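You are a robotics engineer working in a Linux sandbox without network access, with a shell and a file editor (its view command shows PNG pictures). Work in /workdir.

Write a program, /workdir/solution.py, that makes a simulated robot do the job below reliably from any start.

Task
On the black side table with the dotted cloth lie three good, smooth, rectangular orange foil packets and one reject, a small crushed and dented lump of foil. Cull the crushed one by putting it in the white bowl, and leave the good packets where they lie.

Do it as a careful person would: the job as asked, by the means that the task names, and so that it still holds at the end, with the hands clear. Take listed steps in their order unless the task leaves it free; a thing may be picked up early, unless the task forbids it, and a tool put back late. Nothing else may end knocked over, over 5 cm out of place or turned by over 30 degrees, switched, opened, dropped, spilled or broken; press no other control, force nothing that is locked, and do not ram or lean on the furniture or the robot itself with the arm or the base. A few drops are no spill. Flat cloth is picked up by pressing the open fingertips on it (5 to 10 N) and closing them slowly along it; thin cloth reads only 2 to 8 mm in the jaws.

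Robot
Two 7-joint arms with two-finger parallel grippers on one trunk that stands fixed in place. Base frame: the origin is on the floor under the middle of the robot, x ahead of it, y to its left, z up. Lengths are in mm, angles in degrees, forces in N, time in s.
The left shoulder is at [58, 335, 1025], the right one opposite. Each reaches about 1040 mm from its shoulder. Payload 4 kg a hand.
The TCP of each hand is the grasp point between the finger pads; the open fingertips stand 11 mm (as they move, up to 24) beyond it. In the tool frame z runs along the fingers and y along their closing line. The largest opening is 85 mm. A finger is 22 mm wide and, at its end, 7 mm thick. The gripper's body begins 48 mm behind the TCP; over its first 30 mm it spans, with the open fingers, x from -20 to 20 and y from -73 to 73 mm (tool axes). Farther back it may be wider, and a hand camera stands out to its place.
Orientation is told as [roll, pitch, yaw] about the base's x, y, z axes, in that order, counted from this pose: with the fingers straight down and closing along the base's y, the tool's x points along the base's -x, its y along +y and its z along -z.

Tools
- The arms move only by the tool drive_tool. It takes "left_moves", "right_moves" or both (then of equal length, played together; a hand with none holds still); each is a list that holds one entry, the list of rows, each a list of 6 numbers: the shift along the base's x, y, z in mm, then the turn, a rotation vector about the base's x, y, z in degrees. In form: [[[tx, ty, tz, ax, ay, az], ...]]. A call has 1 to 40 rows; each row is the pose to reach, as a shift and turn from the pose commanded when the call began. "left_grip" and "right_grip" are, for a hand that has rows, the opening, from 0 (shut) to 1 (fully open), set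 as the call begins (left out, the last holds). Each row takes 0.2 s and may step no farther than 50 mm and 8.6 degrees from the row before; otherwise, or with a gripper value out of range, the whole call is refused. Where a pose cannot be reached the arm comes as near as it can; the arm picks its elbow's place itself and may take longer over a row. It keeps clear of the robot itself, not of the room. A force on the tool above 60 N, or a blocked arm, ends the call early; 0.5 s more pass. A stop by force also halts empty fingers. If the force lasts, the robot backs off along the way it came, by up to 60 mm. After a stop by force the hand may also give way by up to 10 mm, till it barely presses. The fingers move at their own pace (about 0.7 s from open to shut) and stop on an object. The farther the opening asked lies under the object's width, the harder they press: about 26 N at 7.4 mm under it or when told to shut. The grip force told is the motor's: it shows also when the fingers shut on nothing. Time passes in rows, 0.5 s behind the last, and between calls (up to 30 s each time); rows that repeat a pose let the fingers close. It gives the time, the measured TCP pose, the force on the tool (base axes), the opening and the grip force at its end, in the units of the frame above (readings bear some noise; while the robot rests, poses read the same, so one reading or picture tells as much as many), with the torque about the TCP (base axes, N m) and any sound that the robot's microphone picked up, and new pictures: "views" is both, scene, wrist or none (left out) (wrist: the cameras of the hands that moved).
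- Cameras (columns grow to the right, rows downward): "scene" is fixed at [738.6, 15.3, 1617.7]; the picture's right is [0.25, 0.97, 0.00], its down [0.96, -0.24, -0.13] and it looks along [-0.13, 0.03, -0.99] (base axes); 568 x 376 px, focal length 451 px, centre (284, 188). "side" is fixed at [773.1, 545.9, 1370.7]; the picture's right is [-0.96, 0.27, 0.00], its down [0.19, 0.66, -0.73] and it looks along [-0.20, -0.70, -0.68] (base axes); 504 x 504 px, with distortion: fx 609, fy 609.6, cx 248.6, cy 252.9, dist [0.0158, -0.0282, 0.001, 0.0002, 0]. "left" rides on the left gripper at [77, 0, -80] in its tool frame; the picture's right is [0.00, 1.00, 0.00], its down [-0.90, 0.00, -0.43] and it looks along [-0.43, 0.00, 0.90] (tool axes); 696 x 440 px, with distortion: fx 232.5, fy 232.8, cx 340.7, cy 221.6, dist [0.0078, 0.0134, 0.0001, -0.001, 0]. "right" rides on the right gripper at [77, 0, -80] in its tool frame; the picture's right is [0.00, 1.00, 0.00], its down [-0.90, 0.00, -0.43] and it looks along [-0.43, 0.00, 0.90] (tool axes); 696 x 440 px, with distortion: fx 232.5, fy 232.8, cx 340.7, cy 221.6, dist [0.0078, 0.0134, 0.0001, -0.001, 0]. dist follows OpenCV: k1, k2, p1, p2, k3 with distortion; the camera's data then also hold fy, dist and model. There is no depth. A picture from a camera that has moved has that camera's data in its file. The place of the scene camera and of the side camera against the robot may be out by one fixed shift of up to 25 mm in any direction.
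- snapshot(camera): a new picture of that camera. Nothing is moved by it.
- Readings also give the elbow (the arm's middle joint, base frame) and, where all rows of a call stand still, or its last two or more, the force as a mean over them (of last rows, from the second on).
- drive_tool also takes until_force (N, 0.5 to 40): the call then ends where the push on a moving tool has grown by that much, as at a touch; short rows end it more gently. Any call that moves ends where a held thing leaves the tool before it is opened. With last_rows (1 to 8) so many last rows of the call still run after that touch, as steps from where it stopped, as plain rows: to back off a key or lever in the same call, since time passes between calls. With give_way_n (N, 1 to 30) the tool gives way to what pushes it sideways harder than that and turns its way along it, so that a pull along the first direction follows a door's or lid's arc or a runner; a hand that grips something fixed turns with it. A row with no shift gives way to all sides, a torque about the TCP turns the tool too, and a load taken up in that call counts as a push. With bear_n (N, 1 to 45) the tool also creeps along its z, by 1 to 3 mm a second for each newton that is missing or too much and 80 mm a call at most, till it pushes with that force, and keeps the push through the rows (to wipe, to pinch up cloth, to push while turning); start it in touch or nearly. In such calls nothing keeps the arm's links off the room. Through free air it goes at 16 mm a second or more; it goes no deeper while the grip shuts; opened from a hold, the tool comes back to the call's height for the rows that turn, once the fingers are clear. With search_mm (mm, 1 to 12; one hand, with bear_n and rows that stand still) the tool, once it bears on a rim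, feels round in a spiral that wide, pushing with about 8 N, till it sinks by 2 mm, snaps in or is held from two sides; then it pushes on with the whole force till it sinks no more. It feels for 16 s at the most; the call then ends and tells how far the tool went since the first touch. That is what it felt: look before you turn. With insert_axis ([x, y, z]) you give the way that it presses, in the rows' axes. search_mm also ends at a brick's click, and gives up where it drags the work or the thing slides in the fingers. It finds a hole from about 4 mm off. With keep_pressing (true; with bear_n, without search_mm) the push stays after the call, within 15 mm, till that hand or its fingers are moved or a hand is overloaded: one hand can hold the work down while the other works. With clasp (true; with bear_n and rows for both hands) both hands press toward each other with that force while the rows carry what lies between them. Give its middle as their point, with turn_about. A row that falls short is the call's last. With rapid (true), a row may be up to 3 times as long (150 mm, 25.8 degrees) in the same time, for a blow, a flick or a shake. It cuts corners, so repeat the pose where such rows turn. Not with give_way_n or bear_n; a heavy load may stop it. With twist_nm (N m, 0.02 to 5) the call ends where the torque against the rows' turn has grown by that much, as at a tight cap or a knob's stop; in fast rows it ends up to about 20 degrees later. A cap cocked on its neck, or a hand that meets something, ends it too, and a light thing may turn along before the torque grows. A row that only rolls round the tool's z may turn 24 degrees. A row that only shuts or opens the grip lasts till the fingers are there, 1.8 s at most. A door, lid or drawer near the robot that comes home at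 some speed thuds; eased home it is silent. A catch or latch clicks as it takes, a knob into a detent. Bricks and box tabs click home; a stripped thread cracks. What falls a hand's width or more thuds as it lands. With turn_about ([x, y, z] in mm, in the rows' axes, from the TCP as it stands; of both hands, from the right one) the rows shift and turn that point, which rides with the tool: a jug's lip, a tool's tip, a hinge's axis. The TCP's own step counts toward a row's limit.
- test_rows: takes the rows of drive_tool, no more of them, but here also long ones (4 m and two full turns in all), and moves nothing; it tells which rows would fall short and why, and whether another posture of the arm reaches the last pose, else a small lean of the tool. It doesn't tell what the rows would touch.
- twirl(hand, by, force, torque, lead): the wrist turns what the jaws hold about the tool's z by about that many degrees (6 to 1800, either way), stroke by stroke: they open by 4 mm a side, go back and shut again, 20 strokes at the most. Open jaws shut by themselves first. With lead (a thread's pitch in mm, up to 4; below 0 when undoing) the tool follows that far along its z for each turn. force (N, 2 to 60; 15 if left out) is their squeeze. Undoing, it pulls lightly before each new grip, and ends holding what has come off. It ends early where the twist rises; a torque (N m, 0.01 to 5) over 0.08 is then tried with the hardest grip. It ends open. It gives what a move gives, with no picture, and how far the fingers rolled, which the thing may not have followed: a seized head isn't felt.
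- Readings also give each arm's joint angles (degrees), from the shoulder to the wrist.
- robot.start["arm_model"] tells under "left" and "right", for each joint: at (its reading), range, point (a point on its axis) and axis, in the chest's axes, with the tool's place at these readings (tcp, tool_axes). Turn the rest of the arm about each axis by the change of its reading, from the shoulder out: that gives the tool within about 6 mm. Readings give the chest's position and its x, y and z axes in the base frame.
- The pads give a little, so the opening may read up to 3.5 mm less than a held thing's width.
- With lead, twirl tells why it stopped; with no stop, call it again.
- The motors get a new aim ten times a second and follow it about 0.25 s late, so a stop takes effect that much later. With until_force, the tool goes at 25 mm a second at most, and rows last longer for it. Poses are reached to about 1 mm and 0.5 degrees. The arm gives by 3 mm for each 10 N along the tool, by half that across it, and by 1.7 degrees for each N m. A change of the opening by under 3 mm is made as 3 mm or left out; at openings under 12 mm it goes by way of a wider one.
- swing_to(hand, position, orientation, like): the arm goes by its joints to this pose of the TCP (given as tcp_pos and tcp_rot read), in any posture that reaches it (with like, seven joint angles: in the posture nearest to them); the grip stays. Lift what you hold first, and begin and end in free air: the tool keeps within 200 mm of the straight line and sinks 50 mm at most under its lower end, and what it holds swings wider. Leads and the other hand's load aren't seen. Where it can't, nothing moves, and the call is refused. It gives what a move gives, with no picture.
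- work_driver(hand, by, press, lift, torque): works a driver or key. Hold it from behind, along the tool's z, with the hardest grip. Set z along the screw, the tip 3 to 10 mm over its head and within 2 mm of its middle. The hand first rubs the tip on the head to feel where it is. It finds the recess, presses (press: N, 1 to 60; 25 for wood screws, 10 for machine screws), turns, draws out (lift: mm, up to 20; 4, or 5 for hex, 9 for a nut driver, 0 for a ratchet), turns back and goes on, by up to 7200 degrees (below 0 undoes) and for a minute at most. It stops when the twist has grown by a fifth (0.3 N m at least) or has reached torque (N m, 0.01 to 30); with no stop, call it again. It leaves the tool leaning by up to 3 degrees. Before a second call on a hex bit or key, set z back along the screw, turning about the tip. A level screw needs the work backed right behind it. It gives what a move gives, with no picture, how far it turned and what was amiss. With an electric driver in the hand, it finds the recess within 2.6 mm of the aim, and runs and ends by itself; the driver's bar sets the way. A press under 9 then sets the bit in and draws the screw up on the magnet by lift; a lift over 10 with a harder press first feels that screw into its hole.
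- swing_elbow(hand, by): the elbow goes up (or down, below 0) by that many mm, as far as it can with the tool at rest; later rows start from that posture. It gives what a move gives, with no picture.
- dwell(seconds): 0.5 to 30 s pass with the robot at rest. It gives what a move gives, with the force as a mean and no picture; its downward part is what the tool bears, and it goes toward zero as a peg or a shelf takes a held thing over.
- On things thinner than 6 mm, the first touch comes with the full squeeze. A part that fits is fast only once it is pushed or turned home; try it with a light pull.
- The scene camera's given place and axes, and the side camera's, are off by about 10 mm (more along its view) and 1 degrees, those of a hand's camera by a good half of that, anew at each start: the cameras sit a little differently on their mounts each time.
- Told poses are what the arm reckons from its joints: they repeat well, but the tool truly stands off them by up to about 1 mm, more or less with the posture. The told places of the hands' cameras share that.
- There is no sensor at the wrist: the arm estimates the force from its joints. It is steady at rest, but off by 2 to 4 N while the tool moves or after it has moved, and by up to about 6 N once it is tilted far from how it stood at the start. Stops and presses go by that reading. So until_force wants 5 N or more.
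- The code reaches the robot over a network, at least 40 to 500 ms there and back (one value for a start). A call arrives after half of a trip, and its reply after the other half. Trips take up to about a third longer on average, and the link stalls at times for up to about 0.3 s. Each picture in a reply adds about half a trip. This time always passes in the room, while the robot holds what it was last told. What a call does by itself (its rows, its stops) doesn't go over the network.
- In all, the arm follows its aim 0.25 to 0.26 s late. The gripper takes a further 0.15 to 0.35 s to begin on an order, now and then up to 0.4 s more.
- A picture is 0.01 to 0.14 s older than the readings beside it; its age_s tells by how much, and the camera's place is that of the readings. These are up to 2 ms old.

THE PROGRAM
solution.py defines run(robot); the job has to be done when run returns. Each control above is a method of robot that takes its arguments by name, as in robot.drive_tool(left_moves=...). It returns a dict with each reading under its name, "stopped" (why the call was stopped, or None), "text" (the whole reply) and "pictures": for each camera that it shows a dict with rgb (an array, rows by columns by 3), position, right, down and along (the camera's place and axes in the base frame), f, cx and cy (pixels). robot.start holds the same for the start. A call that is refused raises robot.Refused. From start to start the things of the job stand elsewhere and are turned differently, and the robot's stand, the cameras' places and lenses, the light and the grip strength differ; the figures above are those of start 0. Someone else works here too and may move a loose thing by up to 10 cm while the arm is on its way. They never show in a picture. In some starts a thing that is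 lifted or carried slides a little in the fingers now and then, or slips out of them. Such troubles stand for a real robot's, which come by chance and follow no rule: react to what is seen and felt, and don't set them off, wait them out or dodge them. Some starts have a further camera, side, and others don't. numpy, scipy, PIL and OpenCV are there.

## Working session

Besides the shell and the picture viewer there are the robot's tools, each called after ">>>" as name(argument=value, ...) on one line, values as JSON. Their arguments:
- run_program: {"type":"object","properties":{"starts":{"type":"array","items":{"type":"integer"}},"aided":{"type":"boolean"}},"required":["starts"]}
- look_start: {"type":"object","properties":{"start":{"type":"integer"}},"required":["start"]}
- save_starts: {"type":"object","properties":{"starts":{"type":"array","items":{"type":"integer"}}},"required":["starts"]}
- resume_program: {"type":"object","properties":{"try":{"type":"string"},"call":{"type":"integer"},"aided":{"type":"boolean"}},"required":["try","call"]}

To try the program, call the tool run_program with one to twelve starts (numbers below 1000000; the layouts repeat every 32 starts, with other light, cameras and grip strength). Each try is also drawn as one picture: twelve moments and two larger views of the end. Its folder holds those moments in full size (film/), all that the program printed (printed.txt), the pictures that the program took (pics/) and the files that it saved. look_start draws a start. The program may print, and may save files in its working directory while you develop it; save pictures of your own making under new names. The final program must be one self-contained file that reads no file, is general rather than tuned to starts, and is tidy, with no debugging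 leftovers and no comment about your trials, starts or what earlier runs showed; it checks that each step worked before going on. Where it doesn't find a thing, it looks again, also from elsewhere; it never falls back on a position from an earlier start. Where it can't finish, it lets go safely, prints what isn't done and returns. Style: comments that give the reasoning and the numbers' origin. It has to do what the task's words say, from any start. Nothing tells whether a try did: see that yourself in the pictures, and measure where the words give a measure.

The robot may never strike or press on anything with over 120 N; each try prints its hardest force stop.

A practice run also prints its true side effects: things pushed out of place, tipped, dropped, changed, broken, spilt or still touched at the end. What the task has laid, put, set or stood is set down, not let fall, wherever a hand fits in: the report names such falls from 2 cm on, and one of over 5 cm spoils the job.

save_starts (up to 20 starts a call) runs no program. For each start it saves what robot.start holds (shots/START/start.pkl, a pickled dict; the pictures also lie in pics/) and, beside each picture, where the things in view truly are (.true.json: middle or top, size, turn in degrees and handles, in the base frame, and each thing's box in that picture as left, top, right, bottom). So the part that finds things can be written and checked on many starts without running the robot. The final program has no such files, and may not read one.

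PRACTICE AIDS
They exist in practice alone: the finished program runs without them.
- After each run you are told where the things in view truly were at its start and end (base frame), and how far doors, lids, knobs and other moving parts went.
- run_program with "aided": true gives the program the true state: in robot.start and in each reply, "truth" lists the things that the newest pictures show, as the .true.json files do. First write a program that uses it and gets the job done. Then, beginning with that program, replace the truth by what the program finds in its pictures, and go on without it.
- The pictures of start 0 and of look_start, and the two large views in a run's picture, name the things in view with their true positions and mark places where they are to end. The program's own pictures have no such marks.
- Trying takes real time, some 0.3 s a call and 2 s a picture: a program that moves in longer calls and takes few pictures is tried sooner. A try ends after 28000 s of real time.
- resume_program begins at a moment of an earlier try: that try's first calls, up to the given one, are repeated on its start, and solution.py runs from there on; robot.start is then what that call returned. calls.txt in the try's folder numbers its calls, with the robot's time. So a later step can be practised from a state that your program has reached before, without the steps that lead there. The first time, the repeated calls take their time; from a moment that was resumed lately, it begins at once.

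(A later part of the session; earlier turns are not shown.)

>>> run_program(starts=[300012,300013,300014,300015,300016,300017,300018,300019,300020,300021,300022,300023])

```text
start 300012: the program ran to its end; ended at 127 s after 64 calls; force stops 0; side effects: none; picture: runs/049_start300012/film.png
truly, at the start (base frame, mm): crumpled foil wad middle [695.0, 274.0, 717.0], turned -102.0 degrees; rag bowl middle [831.0, -54.0, 736.0], turned -26.0 degrees
truly, at the end (base frame, mm): crumpled foil wad middle [831.0, -55.0, 725.0], turned 139.0 degrees; rag bowl middle [831.0, -54.0, 736.0], turned -26.0 degrees; gold foil packet middle [950.0, 185.0, 713.0], turned -90.0 degrees
The crushed lump lies in the bowl.

start 300013: the program ran to its end; ended at 113 s after 60 calls; force stops 0; side effects: none; picture: runs/049_start300013/film.png
truly, at the start (base frame, mm): crumpled foil wad middle [827.0, 211.0, 717.0], turned -40.0 degrees; rag bowl middle [828.0, -122.0, 736.0], turned 7.0 degrees
truly, at the end (base frame, mm): crumpled foil wad middle [835.0, -127.0, 730.0], turned -32.0 degrees; rag bowl middle [828.0, -122.0, 736.0], turned 7.0 degrees; gold foil packet middle [1052.0, 100.0, 713.0], turned -90.0 degrees
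The crushed lump lies in the bowl.

start 300014: the program ran to its end; ended at 117 s after 62 calls; force stops 0; side effects: none; picture: runs/049_start300014/film.png
truly, at the start (base frame, mm): crumpled foil wad middle [798.0, 50.0, 717.0], turned -175.0 degrees; rag bowl middle [701.0, -172.0, 736.0], turned 159.0 degrees; gold foil packet middle [750.0, 188.0, 713.0], turned 0.0 degrees
truly, at the end (base frame, mm): crumpled foil wad middle [701.0, -173.0, 725.0], turned 142.0 degrees; rag bowl middle [701.0, -172.0, 736.0], turned 159.0 degrees; gold foil packet middle [950.0, -42.0, 713.0], turned -90.0 degrees; gold foil packet middle [750.0, 188.0, 713.0], turned 0.0 degrees
The crushed lump lies in the bowl.

start 300015: the program ran to its end; ended at 110 s after 62 calls; force stops 0; side effects: none; picture: runs/049_start300015/film.png
truly, at the start (base frame, mm): crumpled foil wad middle [837.0, 322.0, 717.0], turned 12.0 degrees; rag bowl middle [827.0, 10.0, 736.0], turned -70.0 degrees; gold foil packet middle [800.0, 452.0, 714.0], turned 0.0 degrees
truly, at the end (base frame, mm): crumpled foil wad middle [834.0, 8.0, 729.0], turned -24.0 degrees; rag bowl middle [827.0, 10.0, 736.0], turned -70.0 degrees; gold foil packet middle [1000.0, 222.0, 713.0], turned -90.0 degrees
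The crushed lump lies in the bowl.

start 300016: the program ran to its end; ended at 137 s after 67 calls; force stops 0; side effects: none; picture: runs/049_start300016/film.png
truly, at the start (base frame, mm): crumpled foil wad middle [722.0, 162.0, 717.0], turned 78.0 degrees; rag bowl middle [806.0, -75.0, 736.0], turned -130.0 degrees
truly, at the end (base frame, mm): crumpled foil wad middle [805.0, -74.0, 725.0], turned 17.0 degrees; rag bowl middle [806.0, -75.0, 736.0], turned -130.0 degrees; gold foil packet middle [1000.0, 133.0, 713.0], turned -90.0 degrees
The crushed lump lies in the bowl.

start 300017: the program ran to its end; ended at 130 s after 62 calls; force stops 0; side effects: none; picture: runs/049_start300017/film.png
truly, at the start (base frame, mm): crumpled foil wad middle [843.0, 277.0, 717.0], turned 179.0 degrees; rag bowl middle [740.0, 24.0, 736.0], turned -139.0 degrees
truly, at the end (base frame, mm): crumpled foil wad middle [736.0, 28.0, 728.0], turned 155.0 degrees; rag bowl middle [740.0, 24.0, 736.0], turned -139.0 degrees; gold foil packet middle [1000.0, 144.0, 713.0], turned -90.0 degrees; gold foil packet middle [809.0, 368.0, 714.0], turned 0.0 degrees
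The crushed lump lies in the bowl.

start 300018: the program ran to its end; ended at 132 s after 65 calls; force stops 0; side effects: none; picture: runs/049_start300018/film.png
truly, at the start (base frame, mm): crumpled foil wad middle [838.0, 185.0, 717.0], turned 105.0 degrees; rag bowl middle [842.0, -175.0, 736.0], turned 155.0 degrees
truly, at the end (base frame, mm): crumpled foil wad middle [856.0, -184.0, 733.0], turned 146.0 degrees; rag bowl middle [842.0, -175.0, 736.0], turned 155.0 degrees; gold foil packet middle [1004.0, 50.0, 713.0], turned -90.0 degrees
The crushed lump lies in the bowl.

start 300019: the program ran to its end; ended at 119 s after 67 calls; force stops 0; side effects: none; picture: runs/049_start300019/film.png
truly, at the start (base frame, mm): crumpled foil wad middle [841.0, 34.0, 717.0], turned 39.0 degrees; rag bowl middle [906.0, -148.0, 736.0], turned -14.0 degrees
truly, at the end (base frame, mm): crumpled foil wad middle [912.0, -147.0, 728.0], turned 11.0 degrees; rag bowl middle [906.0, -148.0, 736.0], turned -14.0 degrees; gold foil packet middle [1013.0, 50.0, 713.0], turned -90.0 degrees
The crushed lump lies in the bowl.

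start 300020: the program ran to its end; ended at 112 s after 62 calls; force stops 0; side effects: none; picture: runs/049_start300020/film.png
truly, at the start (base frame, mm): crumpled foil wad middle [745.0, -110.0, 717.0], turned -90.0 degrees; rag bowl middle [930.0, -143.0, 736.0], turned -156.0 degrees; gold foil packet middle [761.0, 280.0, 714.0], turned 0.0 degrees
truly, at the end (base frame, mm): crumpled foil wad middle [931.0, -145.0, 725.0], turned -166.0 degrees; rag bowl middle [930.0, -143.0, 736.0], turned -156.0 degrees; gold foil packet middle [961.0, 50.0, 713.0], turned -90.0 degrees; gold foil packet middle [761.0, 280.0, 714.0], turned 0.0 degrees
The crushed lump lies in the bowl.

start 300021: the program ran to its end; ended at 119 s after 63 calls; force stops 0; side effects: none; picture: runs/049_start300021/film.png
truly, at the start (base frame, mm): crumpled foil wad middle [736.0, 347.0, 717.0], turned 86.0 degrees; rag bowl middle [889.0, -4.0, 736.0], turned 151.0 degrees; gold foil packet middle [800.0, 439.0, 713.0], turned 0.0 degrees
truly, at the end (base frame, mm): crumpled foil wad middle [899.0, -5.0, 730.0], turned -24.0 degrees; rag bowl middle [889.0, -4.0, 736.0], turned 151.0 degrees; gold foil packet middle [1000.0, 209.0, 713.0], turned -90.0 degrees
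The crushed lump lies in the bowl.

start 300022: the program ran to its end; ended at 538 s after 273 calls; force stops 0; side effects: none; picture: runs/049_start300022/film.png
truly, at the start (base frame, mm): crumpled foil wad middle [923.0, 89.0, 717.0], turned -159.0 degrees; rag bowl middle [799.0, -118.0, 736.0], turned -18.0 degrees
truly, at the end (base frame, mm): crumpled foil wad middle [799.0, -119.0, 725.0], turned 148.0 degrees; rag bowl middle [799.0, -118.0, 736.0], turned -18.0 degrees; gold foil packet middle [1050.0, -2.0, 713.0], turned -90.0 degrees; gold foil packet middle [850.0, 228.0, 713.0], turned 0.0 degrees
Setback: the lump does not come to lie between the jaws
Setback: the lump does not come to lie between the jaws
The crushed lump lies in the bowl.

start 300023: the program ran to its end; ended at 145 s after 65 calls; force stops 0; side effects: none; picture: runs/049_start300023/film.png
truly, at the start (base frame, mm): crumpled foil wad middle [898.0, 160.0, 717.0], turned 178.0 degrees; rag bowl middle [850.0, -117.0, 736.0], turned -144.0 degrees
truly, at the end (base frame, mm): crumpled foil wad middle [863.0, -124.0, 732.0], turned 149.0 degrees; rag bowl middle [850.0, -117.0, 736.0], turned -144.0 degrees; gold foil packet middle [1130.0, 50.0, 713.0], turned -90.0 degrees; gold foil packet middle [930.0, 280.0, 713.0], turned 0.0 degrees
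The crushed lump lies in the bowl.
```

```bash
cd /workdir && md5sum solution.py && wc -l solution.py && ls runs | tail -15 && cat runs/049_start300022/printed.txt | head -50
```

```text
e56b727a5f39f61e5cf7eeeecfc9f201  solution.py
987 solution.py
048_start300009
048_start300010
048_start300011
049_start300012
049_start300013
049_start300014
049_start300015
049_start300016
049_start300017
049_start300018
049_start300019
049_start300020
049_start300021
049_start300022
049_start300023
Setback: the lump does not come to lie between the jaws
Setback: the lump does not come to lie between the jaws
The crushed lump lies in the bowl.
```

```bash
cd /workdir && cat build.sh && cat src/a_head.py src/b_view.py
```

```text
#!/bin/bash
cd /workdir; cat src/a_head.py src/b_view.py src/c_arm.py src/d_plan.py src/e_job.py > /tmp/all.py
if [ "$1" = final ]; then grep -v '#DEV' /tmp/all.py > solution.py; else cp /tmp/all.py solution.py; fi
python -m py_compile solution.py && wc -l solution.py
"""Cull the crushed foil lump: put it into the white bowl and leave the good packets alone.

The scene camera gives a rough first look. A hand camera then measures the table, the lump, the
packets and the bowl, and looks again before each approach, since things may be moved or dropped.
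Foil takes no hard grip, so the lump is nudged square between the pads and held with about 1 N.
Lengths are in mm, angles in degrees, forces in N, and places in the robot's base frame.
"""
from collections import namedtuple
from itertools import product

import cv2
import numpy as np
from scipy import ndimage
from scipy.spatial.transform import Rotation

# The sizes of the things of the job. Their places are always taken from pictures.
LUMP_SIZE = (79.0, 52.0, 30.0)
PACKET_HEIGHT = 23.0
BOWL_HEIGHT = 68.0
RIM_RADIUS = 73.5
# (radius, height) of the bowl as seen from above: floor, inner wall, rim, and the drop outside.
BOWL_PROFILE = np.array([(0, 8), (33, 8), (42, 16), (52, 25), (58, 33), (62, 41), (66.5, 51),
                         (70, 61), (72, 68), (76, 68), (76.1, 0)])
# A side table's usual height. It serves for the first rough look only; the true one is measured.
USUAL_TABLE_HEIGHT = 700.0

# The robot, from its description and its arm model.
SHOULDER = {"left": np.array([58.0, 335.0, 1025.0]), "right": np.array([58.0, -335.0, 1025.0])}
HAND_LENGTH = 309.5  # from the wrist's centre to the TCP
WRIST_REACH = 728.0  # upper arm and forearm make 735; the rest keeps the elbow a little bent
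FULL_OPENING = 85.0
CONTACT = 0.3  # a grip force that shows a touch; in free air it reads up to 0.2
TOUCH = 10.0  # ends a descent; safely over the 4 N by which the moving arm misjudges a force
PAD_CLEARANCE = 4.0  # over the table in a grasp: the table's height is measured to about 2 mm
RELEASE_OPENING = LUMP_SIZE[1] + 6  # frees the lump, and is still narrow enough for the bowl
NO_GRASP = 200.0  # a cost far above that of the worst grasp
STRAIGHT_DOWN = np.diag([-1.0, 1.0, -1.0])  # the tool's axes at roll = pitch = yaw = 0
UP = np.array([0.0, 0.0, 1.0])

# Pictures are redrawn as maps from above, over all that the arms reach in front of the robot.
CELL = 1.5
CORNER = np.array([400.0, -600.0])
GRID = CORNER + CELL * np.stack(np.mgrid[:570, :840], axis=-1)

Pose = namedtuple("Pose", "position heading lean")
Plan = namedtuple("Plan", "cost pose opening")
Lump = namedtuple("Lump", "centre heading whole")  # whole: none of its outline was hidden


class Setback(Exception):
    """A step did not work out; the job goes on from a new look."""


def direction(heading):
    return np.array([np.cos(np.radians(heading)), np.sin(np.radians(heading)), 0.0])


def bearing(hand, point):
    """The heading from the hand's shoulder to a point."""
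    dx, dy = point[:2] - SHOULDER[hand][:2]
    return np.degrees(np.arctan2(dy, dx))


def line_angle(angle):
    """An angle between two lines that have no front or back: -90 to 90."""
    return (angle + 90) % 180 - 90


def tool_axes(heading, lean):
    """Fingers leaning from straight down toward the heading, jaws level, camera on top."""
    turn = Rotation.from_euler("ZY", [heading, -lean], degrees=True).as_matrix()
    return turn @ np.diag([1.0, -1.0, -1.0])


def tip_length(opening):
    """How far the fingertips stand beyond the TCP: they swing forward on 57.5 mm links."""
    return np.sqrt(57.5 ** 2 - (opening / 2 - 5.7) ** 2) - 33


def hand_parts(opening):
    """The hand as convex parts in the tool frame, each given by the outlines of its two ends."""
    def oblong(half_x, y0, y1, z):
        return [(half_x, y0, z), (half_x, y1, z), (-half_x, y1, z), (-half_x, y0, z)]

    def ring(radius, z):
        return [radius * direction(angle) + z * UP for angle in range(0, 360, 30)]

    face, tip = opening / 2, tip_length(opening)
    finger = [(oblong(11, face, face + 7.5, tip), oblong(11, face, face + 7.5, tip - 38)),
              (oblong(13, face + 3, face + 7.5, tip - 4), oblong(13, face, face + 31, tip - 47)),
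              (oblong(19.5, face + 1, face + 13, tip - 40), oblong(19.5, 7, 19, -78)),
              (oblong(12, face + 19, face + 31, tip - 47), oblong(12, 55, 73, -85))]
    parts = [np.array(part) * (1, side, 1) for part in finger for side in (1, -1)]
    return parts + [np.array(part) for part in [(ring(38, -63), ring(38, -130)),
                                                (ring(47, -130), ring(47, -HAND_LENGTH))]]


def pad_edges(opening):
    """Points on the ten pad edges that the hand camera sees, and their ways from dark to light.

    A pad is a light grey plate with 1.8 mm of black rubber on its face, and has rounded corners.
    """
    face, rubber, back = opening / 2 + np.array([0.4, 1.8, 7.1])
    root, tip = tip_length(opening) - np.array([37.4, 0.3])
    edges = [((11, face, root), (11, back, root), (0, 0, 1)),
             ((11, face, tip), (-11, face, tip), (0, -0.7, 0.7)),
             ((-11, face, tip - 3), (-11, face, root), (0, -1, 0)),
             ((11, rubber, tip - 3), (11, rubber, root), (0, 1, 0)),
             ((11, back, tip - 3), (11, back, root), (0, -1, 0))]
    starts, ends, across = np.concatenate([edges, np.multiply(edges, (1, -1, 1))]).swapaxes(0, 1)
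    return np.linspace(starts, ends, 10)[1:-1], across


def lump_parts(centre, heading):
    """The lump as two convex halves: a rounded oblong that tapers toward its top and bottom."""
    angles = np.radians(np.arange(0, 360, 20) + 10)
    circle = np.stack([np.cos(angles), np.sin(angles)], axis=1)
    waist = np.sign(circle) * np.abs(circle) ** 0.65 * np.array(LUMP_SIZE[:2]) / 2
    waist = waist @ [direction(heading), direction(heading + 90)]
    return [centre + np.array([waist, 0.75 * waist + side * LUMP_SIZE[2] / 2 * UP])
            for side in (1, -1)]


def skin(parts):
    """Points all over the sides of convex parts, close enough to feel a bowl's rim."""
    points = []
    for part in parts:
        outlines = np.linspace(part, np.roll(part, 1, axis=1), 24 // part.shape[1], endpoint=False)
        count = int(np.linalg.norm(part[1] - part[0], axis=1).max() / 5) + 2
        points.append(np.linspace(outlines[:, 0], outlines[:, 1], count).reshape(-1, 3))
    return np.concatenate(points)


def sample(image, pixels):
    """An image's values at pixels; its border is continued, so that it makes no edge."""
    return cv2.remap(image, pixels, None, cv2.INTER_LINEAR, borderMode=cv2.BORDER_REPLICATE)


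def disc(diameter):
    """A round patch of map cells."""
    cells = 2 * round(diameter / CELL / 2) + 1
    return cv2.getStructuringElement(cv2.MORPH_ELLIPSE, (cells, cells))


def morph(mask, operation, diameter):
    return cv2.morphologyEx(mask.astype(np.uint8), operation, disc(diameter)) > 0


def blobs(mask, least_area):
    """The convex outlines, filled, of a map's patches of at least that area."""
    outlines, _ = cv2.findContours(mask.astype(np.uint8), cv2.RETR_EXTERNAL,
                                   cv2.CHAIN_APPROX_SIMPLE)
    return [cv2.fillConvexPoly(np.zeros(mask.shape, np.uint8), cv2.convexHull(outline), 1) > 0
            for outline in outlines if cv2.contourArea(outline) * CELL ** 2 >= least_area]


def sides(patch):
    """Length, width and heading of a patch of the map, along its axes of inertia."""
    points = GRID[patch]
    across, along = np.linalg.eigh(np.cov(points.T))[1].T
    return np.ptp(points @ along), np.ptp(points @ across), np.degrees(np.arctan2(*along[::-1]))


class View:
    """One picture with its camera, and what can be found in it."""

    def __init__(self, picture, hidden_by=()):
        self.camera = picture
        self.rgb = picture["rgb"].astype(np.float32)
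        self.grey = self.rgb.mean(axis=2)
        blind = np.zeros(self.grey.shape, np.uint8)
        for part in hidden_by:
            outline = np.round(self.project(part.reshape(-1, 3))).astype(np.int32)
            cv2.fillConvexPoly(blind, cv2.convexHull(outline), 1)
        self.clear = cv2.dilate(blind, np.ones((7, 7), np.uint8)) == 0

    def project(self, points):
        """Pixels (column, row) of points, by OpenCV's lens model."""
        cam = self.camera
        local = (points - cam["position"]) @ np.array([cam["right"], cam["down"], cam["along"]]).T
        # What lies beside or behind the camera is sent to a place well outside the picture.
        depth = np.maximum(local[..., 2], np.hypot(local[..., 0], local[..., 1]) / 2.5)
        x, y = local[..., 0] / depth, local[..., 1] / depth
        k1, k2, p1, p2, k3 = cam.get("dist", np.zeros(5))
        r2 = x * x + y * y
        held = np.minimum(r2, 3.5)  # the lens polynomial holds only as far as the picture's corners
        gain = 1 + held * (k1 + held * (k2 + held * k3))
        column = cam["f"] * (x * gain + 2 * p1 * x * y + p2 * (r2 + 2 * x * x))
        row = cam.get("fy", cam["f"]) * (y * gain + p1 * (r2 + 2 * y * y) + 2 * p2 * x * y)
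        return np.stack([column + cam["cx"], row + cam["cy"]], axis=-1).astype(np.float32)

    def maps(self, height, *images):
        """Where the level plane at that height is seen, and the images as maps of that plane."""
        pixels = self.project(np.dstack([GRID, np.full(GRID.shape[:2], height)]))
        seen = cv2.remap(self.clear.astype(np.float32), pixels, None, cv2.INTER_LINEAR) > 0.99
        # Beyond 55 degrees from straight down, whatever is not in the plane is smeared too far.
        eye = self.camera["position"]
        seen &= np.linalg.norm(GRID - eye[:2], axis=2) < 1.43 * (eye[2] - height)
        return [seen] + [sample(image, pixels) for image in images]

    def cloth(self, table):
        """The map of the dotted cloth: the outline of the largest crowd of dark dots."""
        seen, grey = self.maps(table, self.grey)
        ground = cv2.morphologyEx(grey, cv2.MORPH_CLOSE, disc(18))  # the dots are 10 by 15 mm
        dark = (grey < 0.84 * ground) & (ground > 0.45 * np.percentile(self.grey, 97)) & seen
        _, labels, stats, _ = cv2.connectedComponentsWithStats(dark.astype(np.uint8))
        area, span = stats[:, 4] * CELL ** 2, stats[:, 2:4].max(axis=1) * CELL
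        dots = ((area > 35) & (area < 220) & (span < 24))[labels]
        # The dots stand 25 mm apart, so they merge into a sheet; stray specks elsewhere do not.
        sheet = morph(dots, cv2.MORPH_CLOSE, 36)
        sheet &= ndimage.binary_propagation(morph(sheet, cv2.MORPH_OPEN, 45),
                                            mask=morph(sheet, cv2.MORPH_DILATE, 15))
        return max(blobs(sheet, 100 * 100), key=np.sum, default=np.zeros_like(dots))

    def colours(self, table, cloth):
        """Brightness and warmth of each pixel, against the cloth's white as this camera sees it."""
        seen, rgb = self.maps(table, self.rgb)
        plain = rgb[seen & cloth]
        plain = plain[np.ptp(plain, axis=1) < 0.3 * plain.max(axis=1)]
        if len(plain) < 200:
            raise Setback("the cloth is not in view")
        grey = plain.mean(axis=1)
        white = np.median(plain[grey >= np.median(grey)], axis=0)
        balanced = cv2.GaussianBlur(self.rgb, (0, 0), 0.8) / white
        brightness, red, blue = balanced.mean(axis=2), balanced[..., 0], balanced[..., 2]
        # The lump's underside is too black to show its brown; no shadow on the cloth is so dark.
        return brightness, np.where(brightness < 0.1, 0.3, (red - blue) / (red + blue + 0.1))

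    def foil(self, table, cloth):
        """The lump (or None), the map of the packets, and where that map is known.

        Cloth, dots and bowl have a warmth under 0.1. The lump is dark brown (warmth 0.15 to 0.5)
        with white glints; a packet is orange (over 0.6) or, in glare, pale and bright.
        """
        middle = table + LUMP_SIZE[2] / 2
        seen, brightness, warmth = self.maps(middle, *self.colours(table, cloth))
        warm = morph((warmth > 0.12) & seen, cv2.MORPH_OPEN, 3)
        brown = warm & (warmth < 0.55) & (brightness < 0.65)
        warm &= cloth
        candidates = []
        for patch in blobs(morph(warm, cv2.MORPH_CLOSE, 9), 600):
            if sides(patch)[0] > 105 or brown[patch].mean() < 0.3:
                # A lump that touches a packet is what is left when the orange is taken out.
                for packet in blobs(morph(patch & warm & ~brown, cv2.MORPH_OPEN, 9), 1500):
                    patch &= ~morph(packet, cv2.MORPH_DILATE, 6)
                rest = morph(morph(patch & warm, cv2.MORPH_CLOSE, 9), cv2.MORPH_OPEN, 15)
                candidates += blobs(rest, 1200)
            else:
                candidates.append(patch)
        found = []
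        for patch in candidates:
            length, width, heading = sides(patch)
            core = brightness[morph(patch, cv2.MORPH_ERODE, 12)]
            # Crinkles make light and shade; brown floor that shows at the cloth's edge is even.
            if (45 < length < 105 and width > 24 and brown[patch].mean() > 0.3
                    and core.std() > 0.15 * core.mean()):
                whole = seen[morph(patch, cv2.MORPH_DILATE, 12) & ~patch].mean() > 0.85
                lump = Lump(np.r_[GRID[patch].mean(axis=0), middle], heading, whole)
                found.append((whole + brown[patch].mean(), lump, patch))
        lump = None
        if found:
            _, lump, patch = max(found, key=lambda entry: entry[0])
            warm &= ~morph(patch, cv2.MORPH_DILATE, 6)
        packets = np.zeros_like(warm)
        for patch in blobs(morph(warm, cv2.MORPH_CLOSE, 9), 100):
            if brown[patch].mean() < 0.6:
                packets |= patch
        return lump, packets, seen

    def bowl(self, table, cloth):
        """The bowl's centre, or None: the place whose rim-sized ring runs best along edges.

        White on white has little contrast, so an edge counts by its direction alone. A ring that
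        lies on the rim all round scores near 1, one on dots or folds under 0.45.
        """
        seen, grey = self.maps(table + BOWL_HEIGHT, self.grey)
        smooth = np.log(cv2.GaussianBlur(grey, (0, 0), 1.0) + 10)
        slope = np.gradient(smooth, axis=0) + 1j * np.gradient(smooth, axis=1)
        edges = slope ** 2 / (np.abs(slope) ** 2 + 0.008 ** 2) * seen  # 0.008 a cell is grain
        x, y = np.mgrid[-54:55, -54:55] * CELL
        ring = np.exp(-0.5 * ((np.hypot(x, y) - RIM_RADIUS) / 1.5) ** 2)
        ring /= ring.sum()
        twice = 2 * np.arctan2(y, x)
        fit = (cv2.filter2D(edges.real.copy(), -1, ring * np.cos(twice))
               + cv2.filter2D(edges.imag.copy(), -1, ring * np.sin(twice)))
        fit /= np.maximum(cv2.filter2D(seen.astype(float), -1, ring), 0.55)  # for hidden stretches
        fit *= ndimage.distance_transform_edt(~cloth) * CELL < 2 * RIM_RADIUS
        best = np.unravel_index(np.argmax(fit), fit.shape)
        self.fit = fit #DEV
        return GRID[best] if fit[best] > 0.55 else None

    def shows_foil(self, points, table, cloth):
        """Whether a good third of these points look like foil, rather than like cloth or china."""
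        _, warmth = self.colours(table, cloth)
        print("f", round(np.mean(cv2.remap(warmth, self.project(points[None]), None, cv2.INTER_LINEAR) > 0.12), 2), end=' ') #DEV
        return np.mean(sample(warmth, self.project(points[None])) > 0.12) > 0.35


def table_height(first, second):
    """The height at which two views from different places give the same map of the dots."""
    def texture(grey):
        return np.clip(grey / (cv2.blur(grey, (15, 15)) + 1), 0.8, 1.1)

    def agreement(height, region=True):
        (seen, one), (also_seen, other) = (view.maps(height, view.grey) for view in (first, second))
        both = seen & also_seen & region
        return np.corrcoef(texture(one)[both], texture(other)[both])[0, 1]

    rough = max(USUAL_TABLE_HEIGHT + np.arange(-40, 41, 5), key=agreement)
    if not agreement(rough) > 0.25:
        raise Setback("the table's height is not to be made out")
    # The camera's tilt error makes the table seem to slope; straight below it that hardly tells.
    below = (first.camera["position"] + second.camera["position"])[:2] / 2
    near = np.linalg.norm(GRID - below, axis=2) < 110
    return max(rough + np.arange(-7, 8), key=lambda height: agreement(height, near))
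```

```bash
cd /workdir && cat src/c_arm.py src/d_plan.py
```

```text
def overreach(hand, pose):
    """By how much a pose lies beyond the arm's reach; below 0 it is within it."""
    wrist = pose.position - HAND_LENGTH * tool_axes(pose.heading, pose.lean)[:, 2]
    return np.linalg.norm(wrist - SHOULDER[hand]) - WRIST_REACH


def within_reach(hand, pose):
    """A pose in free air, drawn back toward the shoulder as far as the reach demands."""
    back = max(overreach(hand, pose), 0.0) * direction(bearing(hand, pose.position))
    return pose._replace(position=pose.position - back)


def at_height(pose, z):
    return pose._replace(position=np.r_[pose.position[:2], z])


class Arm:
    """One arm with its jaws and its camera."""

    def __init__(self, robot, hand):
        self.robot, self.hand = robot, hand
        self.camera_shift = np.zeros(3)  # the camera's true place less the told one, in tool axes
        self.load = []  # what the jaws hold, as convex parts in the tool frame
        self.note(robot.start)

    def note(self, reply):
        self.position = np.array(reply[f"{self.hand}_tcp_pos"])
        turn = Rotation.from_euler("xyz", reply[f"{self.hand}_tcp_rot"], degrees=True)
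        self.axes = turn.as_matrix() @ STRAIGHT_DOWN
        self.opening = reply[f"{self.hand}_opening"]
        self.squeeze = reply[f"{self.hand}_finger_force"]
        self.force = reply[f"{self.hand}_ft_force"] #DEV
        return reply.get("stopped")

    @property
    def pose(self):
        heading = np.degrees(np.arctan2(self.axes[0, 1], -self.axes[1, 1]))
        lean = np.degrees(np.arctan2(self.axes[:, 2] @ direction(heading), -self.axes[2, 2]))
        return Pose(self.position, heading, lean)

    def drive(self, rows, opening=None, **options):
        """One call of drive_tool; tells why it was stopped, if it was."""
        options[f"{self.hand}_moves"] = [[[float(value) for value in row] for row in rows]]
        if opening is not None:
            options[f"{self.hand}_grip"] = float(min(opening / FULL_OPENING, 1.0))
        return self.note(self.robot.drive_tool(**options))

    def set_jaws(self, opening):
        self.drive(np.zeros((4, 6)), opening)  # rows that stand still give the fingers time

    def move(self, goal, step, **options):
        """Straight toward a pose, by `step` mm a row at most; tells why it stopped, if it did."""
        start = self.pose
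        changes = [np.subtract(end, begin) for begin, end in zip(start, goal)]
        # 5 degrees each of heading and lean stay under the 8.6 that a row may turn.
        count = int(max(np.linalg.norm(changes[0]) / step, *np.abs(changes[1:]) / 5)) + 1
        path = [within_reach(self.hand, Pose(*[a + share * b for a, b in zip(start, changes)]))
                for share in np.r_[1:count, count, count, count] / count]  # it rests at the end
        for first in range(0, len(path), 20):
            rows = [np.r_[pose.position - self.position, self.turn_to(pose)]
                    for pose in path[first:first + 20]]
            stopped = self.drive(rows, **options)
            if stopped:
                return stopped
        return None

    def is_at(self, pose, slack):
        """Whether the hand is within so many mm of a pose, and within half as many degrees."""
        return (np.linalg.norm(pose.position - self.position) < slack
                and np.linalg.norm(self.turn_to(pose)) < slack / 2)

    def go(self, goal, step=30.0, slack=2.0, **options):
        """Go to a pose through free air, and check that it is reached."""
        goal = within_reach(self.hand, goal)
        for _ in range(3):
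            stopped = self.move(goal, step, **options)
            if stopped:
                raise Setback(stopped)
            if self.is_at(goal, slack):
                return
            print("again", np.round(goal.position - self.position), np.round(self.turn_to(goal), 1), end=" ") #DEV
        raise Setback(f"the {self.hand} hand does not get to its pose")

    def lower(self, goal):
        """Sink gently to a pose; gives the mm by which a touch has kept the hand from it."""
        self.move(goal, step=4, until_force=TOUCH)
        return np.linalg.norm(goal.position - self.position)

    def rise(self, height):
        """Straight up. A stop on the way only means that something has come free of the hand."""
        for _ in range(3):
            if self.position[2] < height - 3:
                self.move(at_height(self.pose, height), step=12)

    def turn_to(self, pose):
        turn = tool_axes(pose.heading, pose.lean) @ self.axes.T
        return Rotation.from_matrix(turn).as_rotvec(degrees=True)

    def shift(self, by):
        """Move the hand as it stands, whatever its posture."""
        count = int(np.linalg.norm(by) / 30) + 1
        self.drive([np.r_[by * (row + 1) / count, 0, 0, 0] for row in range(count)])

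    def stand_aside(self):
        """Out to its own shoulder's side and back, clear of the other arm and of the table."""
        side = np.sign(SHOULDER[self.hand][1])
        x, y, z = self.position
        goal = np.array([min(x, 500), side * max(side * y, 380), max(z, 1000)])
        if np.linalg.norm(goal - self.position) > 20:
            self.shift(goal - self.position)

    def get_ready(self):
        """Swing to elbow up and camera on top, from where the wrist can turn far either way."""
        side = np.sign(SHOULDER[self.hand][1])
        ready = Pose(np.array([600.0, side * 250, 1000.0]), -side * 10, 25.0)
        turn = Rotation.from_matrix(tool_axes(ready.heading, ready.lean) @ STRAIGHT_DOWN)
        self.set_jaws(FULL_OPENING)
        stopped = self.note(self.robot.swing_to(
            hand=self.hand, position=ready.position.tolist(),
            orientation=turn.as_euler("xyz", degrees=True).tolist(),
            like=[10, 30, 0, 80, 0, 50, 0]))
        if stopped:
            raise Setback(stopped)

    def picture(self):
        """A new picture of the hand camera, with the hand's state beside the camera's data."""
        picture = self.robot.snapshot(camera=self.hand)["pictures"][self.hand]
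        return dict(picture, tcp=self.position, tool=self.axes, opening=self.opening)

    def view(self, picture):
        """The picture from the camera's true place, blind where fingers or a load are."""
        tcp, tool = picture["tcp"], picture["tool"]
        parts = hand_parts(picture["opening"])[:-1] + self.load
        return View(dict(picture, position=picture["position"] + tool @ self.camera_shift),
                    [tcp + part @ tool.T for part in parts])

    def calibrate(self, pictures):
        """Find the camera's true place: the shift that lays the pads' edges on the pictures'.

        The told place is off by about 6 mm, and 9 along the fingers; three times that is searched.
        """
        def contrast(picture, shifts):
            view = View(picture)
            image = cv2.GaussianBlur(np.log(view.grey + 10), (0, 0), 0.7)
            points, across = pad_edges(picture["opening"])
            samples = []
            for side in (0.6, -0.6):  # about a pixel to either side of each edge
                local = (points + side * across).reshape(-1, 3) - shifts[:, None]
                pixels = view.project(picture["tcp"] + local @ picture["tool"].T)
                samples.append(sample(image, pixels))
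            steps = (samples[0] - samples[1]).reshape(len(shifts), *points.shape[:2]).mean(axis=1)
            return np.sqrt(np.maximum(steps, 0)).sum(axis=1)  # the root lets faint edges count

        best, grid = np.zeros(3), np.array(list(product(range(-15, 16), repeat=3)))
        for spacing in ((1.2, 1.2, 1.8), 0.2):
            shifts = best + grid * spacing
            best = shifts[np.argmax(sum(contrast(picture, shifts) for picture in pictures))]
        self.camera_shift = best

    def shuffle(self, opening):
        """Nudge the lump to and fro with the open pads, which turns it square to them.

        Squeezing would not: rubber pads hold it askew, till it creeps round and drops out. A
        stroke turns it by about 0.4 degrees for each mm that it is pushed.
        """
        sway = 7 * np.sin(np.linspace(0, 4 * np.pi, 21))
        rows = [np.r_[by * self.axes[:, 1], 0, 0, 0] for by in np.r_[0, 0, 0, sway, 0]]
        self.drive(rows, opening)

    def pat(self, opening):
        """Close to an opening from 3.6 mm wider, as the jaws make no step under 3 mm.

        Gives the grip force as a mean of four readings: one alone is off by up to 0.4 N.
        """
        self.set_jaws(opening + 3.6)
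        self.set_jaws(opening)
        readings = [self.squeeze]
        for _ in range(3):
            self.note(self.robot.dwell(seconds=0.5))
            readings.append(self.squeeze)
        self.log.append(f"{self.opening}/{np.mean(readings):.1f}") #DEV
        return np.mean(readings)

    def take_hold(self, opening, patience):
        """Pat at one opening till the pads hold firmly; give up after so many pats without touch.

        The jaws stop a few tenths of a mm differently each time, which on foil makes 0 to 1.5 N.
        """
        touched = False
        for count in range(20):
            squeeze = self.pat(opening)
            if squeeze >= max(0.85 - 0.04 * count, CONTACT):
                return True
            touched |= squeeze >= CONTACT
            if not touched and count + 1 == patience:
                break
        return False

    def close_lightly(self):
        """Feel for the lump a millimetre at a time, and hold it with about 1 N.

        Asked for over 1 mm under its width, the jaws would crush it further with 20 N. They close
        to whole millimetres, and asked for 0.2 less than one they end firmest on it.
        """
        self.log = [] #DEV
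        _, width, height = LUMP_SIZE
        for opening in width + np.array([2, 1, 0]) - 0.2:
            for _ in range(5):
                if self.pat(opening) < CONTACT:
                    break
                self.shuffle(opening + 3.6)  # it is wider than it should be, so it lies askew
                self.log.append("sq") #DEV
            else:
                if self.take_hold(opening, patience=3):
                    return
        # It is expected just under its width; it is narrower if dented or standing on its side.
        for step, opening in enumerate(np.arange(width - 1, height - 5, -1) - 0.2):
            if self.take_hold(opening, patience=3 if step else 8):
                return
        raise Setback("the jaws do not find the lump")


def relief(packets, bowl):
    """A map of the height of packets and bowl above the table."""
    heights = packets * PACKET_HEIGHT
    if bowl is not None:
        radii = np.linalg.norm(GRID - bowl, axis=2)
        heights = np.maximum(heights, np.interp(radii, *BOWL_PROFILE.T))
    return heights.astype(np.float32)


def cells(points):
    """The index of the map cells under points."""
    index = np.round((points[:, :2] - CORNER) / CELL).astype(int)
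    return tuple(np.clip(index, 0, np.array(GRID.shape[:2]) - 1).T)


def waist(lump):
    """The lump's outline from above."""
    return lump_parts(lump.centre, lump.heading)[0][0]


def with_lump(heights, lump):
    outline = np.array(cells(waist(lump))[::-1], np.int32).T
    return np.maximum(heights, cv2.fillConvexPoly(np.zeros_like(heights), outline, LUMP_SIZE[2]))


def elbow_room(cloth, heights):
    """A map of how far it is to the nearest packet, to the bowl or to the cloth's edge."""
    return ndimage.distance_transform_edt(cloth & (heights == 0)) * CELL


def grown(heights, margin):
    """A relief with a margin all round what stands on the table, and half of that on top."""
    heights = cv2.dilate(heights, disc(2 * margin))
    return heights + (heights > 0) * margin / 2


def headroom(points, table, heights):
    """How far points could sink before one of them meets the relief or the table."""
    return np.min(points[:, 2] - table - heights[cells(points)])


def grasp_pose(lump, table, heading, lean):
    """The pose with the pads' lowest corner just over the table and the lump's waist amid them.

    Pads that missed its middle would spin the lump away instead of turning it square.
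    """
    axes = tool_axes(heading, lean)
    rise = LUMP_SIZE[2] / 2 - PAD_CLEARANCE
    sine, cosine = np.sin(np.radians(lean)), np.cos(np.radians(lean))
    # At the waist's height a 22 mm pad reaches from behind its lowest corner to ahead of it;
    # higher up it slants back, which is worth another 2 mm.
    behind, stretch = rise * sine / cosine, min(rise / sine, 22) / cosine
    corner = np.r_[lump.centre[:2], table + PAD_CLEARANCE]
    corner += (behind - stretch / 2 + 2) * direction(heading)
    return Pose(corner - axes @ (-11, 0, tip_length(LUMP_SIZE[1])), heading, lean)


def plan_grasp(hand, lump, table, heights, earlier=None):
    """The best way for that hand to come down astride the lump, or None.

    The jaws stay level, or the light grip would squeeze the lump out from between slanting pads.
    Where reach or a neighbour demands it they may stand up to 35 degrees askew to the lump.
    An earlier plan is kept to, unless another is clearly better.
    """
    ahead = bearing(hand, lump.centre)
    reliefs = {margin: grown(with_lump(heights, lump), margin) for margin in (7.5, 4.5, 3)}
    skins = {opening: skin(hand_parts(opening)) for opening in (61, 65, 70, 75, 80, 85)}
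    options = []
    for skew, half_turn, lean in product(range(-35, 36, 5), (-180, 0, 180), range(10, 56, 5)):
        turn = line_angle(lump.heading - ahead) + half_turn + skew
        pose = grasp_pose(lump, table, ahead + turn, lean)
        if abs(turn) <= 100 and overreach(hand, pose) < 0:
            # Each term is 1 for a departure from the ideal that hardly matters.
            cost = abs(skew) / 4 + ((lean - 25) / 15) ** 2 + (turn / 70) ** 2
            if earlier:
                change = np.hypot(pose.heading - earlier.pose.heading, lean - earlier.pose.lean)
                cost += min(change / 10, 3)
            options += [(cost + (15 / margin - 2) ** 2, pose, margin) for margin in reliefs]
    for cost, pose, margin in sorted(options, key=lambda option: option[0]):
        axes = tool_axes(pose.heading, pose.lean)
        for opening, points in skins.items():
            if headroom(pose.position + points @ axes.T, table, reliefs[margin]) > 0:
                return Plan(cost, pose, opening)
    return None


def plan_stroke(hand, lump, way, length, table, heights):
    """The poses in which the shut fingers slide the lump along, touching nothing else, or None."""
    others, everything = grown(heights, 4.5), grown(with_lump(heights, lump), 4.5)
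    points, ahead = skin(hand_parts(0)), bearing(hand, lump.centre)
    # The fingertips come down 20 mm behind it: half their diagonal, and 7 to spare. Most of
    # that is made up for at the end, since it also turns a little as it is pushed.
    start = lump.centre - (np.max((lump.centre - waist(lump)) @ way) + 20) * way
    track = np.linspace(start, start + (length + 17) * way, 8)
    for turn, lean in product(sorted(range(-90, 91, 30), key=abs), (25, 10, 40, 55)):
        axes = tool_axes(ahead + turn, lean)
        level = table + 2 * PAD_CLEARANCE - np.min(points @ axes[2])
        poses = [at_height(Pose(place - tip_length(0) * axes[:, 2], ahead + turn, lean), level)
                 for place in track]
        if all(overreach(hand, pose) < 0 and headroom(pose.position + points @ axes.T, table,
                                                      others if step else everything) > 0
               for step, pose in enumerate(poses)):
            return poses
    return None


def plan_push(hand, lump, table, heights, cloth):
    """The stroke that leaves a hemmed-in lump easiest to grasp, or at least freer; else None."""
    room = elbow_room(cloth, heights)
    room_now = room[cells(lump.centre[None])][0]
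    best, least = None, NO_GRASP - room_now - 10
    for length, way in product((40, 70, 100), map(direction, range(0, 360, 15))):
        moved = lump._replace(centre=lump.centre + length * way)
        rooms = room[cells(np.linspace(lump.centre, moved.centre))]
        # On its way it may come no nearer to anything than it is, or than half its length.
        if rooms.min() < min(room_now - 3, LUMP_SIZE[0] / 2):
            continue
        stroke = plan_stroke(hand, lump, way, length, table, heights)
        if stroke:
            grasps = filter(None, [plan_grasp(other, moved, table, heights) for other in SHOULDER])
            cost = min([grasp.cost for grasp in grasps], default=NO_GRASP - rooms[-1]) + length / 40
            if cost < least:
                best, least = stroke, cost
    return best


def plan_release(hand, spot, grasp, load, table, heights):
    """The way to bring the load lowest over a spot with the hand touching nothing, or None."""
    hand_points, load_points = skin(hand_parts(RELEASE_OPENING)), skin(load)
    wide, close = grown(heights, 6), grown(heights, 1.5)
    ahead, best = bearing(hand, spot), None
    for turn, lean, shift in product(range(-60, 61, 20), range(10, 61, 5), range(-20, 21, 5)):
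        axes = tool_axes(ahead + turn, lean)
        middle = np.r_[spot, table] + shift * direction(ahead + turn)
        position = middle - axes @ load_points.mean(axis=0)
        rise = 2 - min(headroom(position + hand_points @ axes.T, table, wide),
                       headroom(position + load_points @ axes.T, table, close))
        pose = Pose(position + rise * UP, ahead + turn, lean)
        # In mm of fall. A changed lean tilts the lump, and off the middle it would slide.
        cost = rise + abs(lean - grasp.lean) / 8 + abs(shift) / 8 + abs(turn) / 30
        if overreach(hand, pose) < 0 and (best is None or cost < best.cost):
            best = Plan(cost, pose, RELEASE_OPENING)
    return best


def held_lump(lump, pose):
    """The lump in the tool frame, once the jaws have centred it and turned it square."""
    axes = tool_axes(pose.heading, pose.lean)
    centre = lump.centre - axes[:, 1] * ((lump.centre - pose.position) @ axes[:, 1])
    return [(part - pose.position) @ axes for part in lump_parts(centre, pose.heading)]
```

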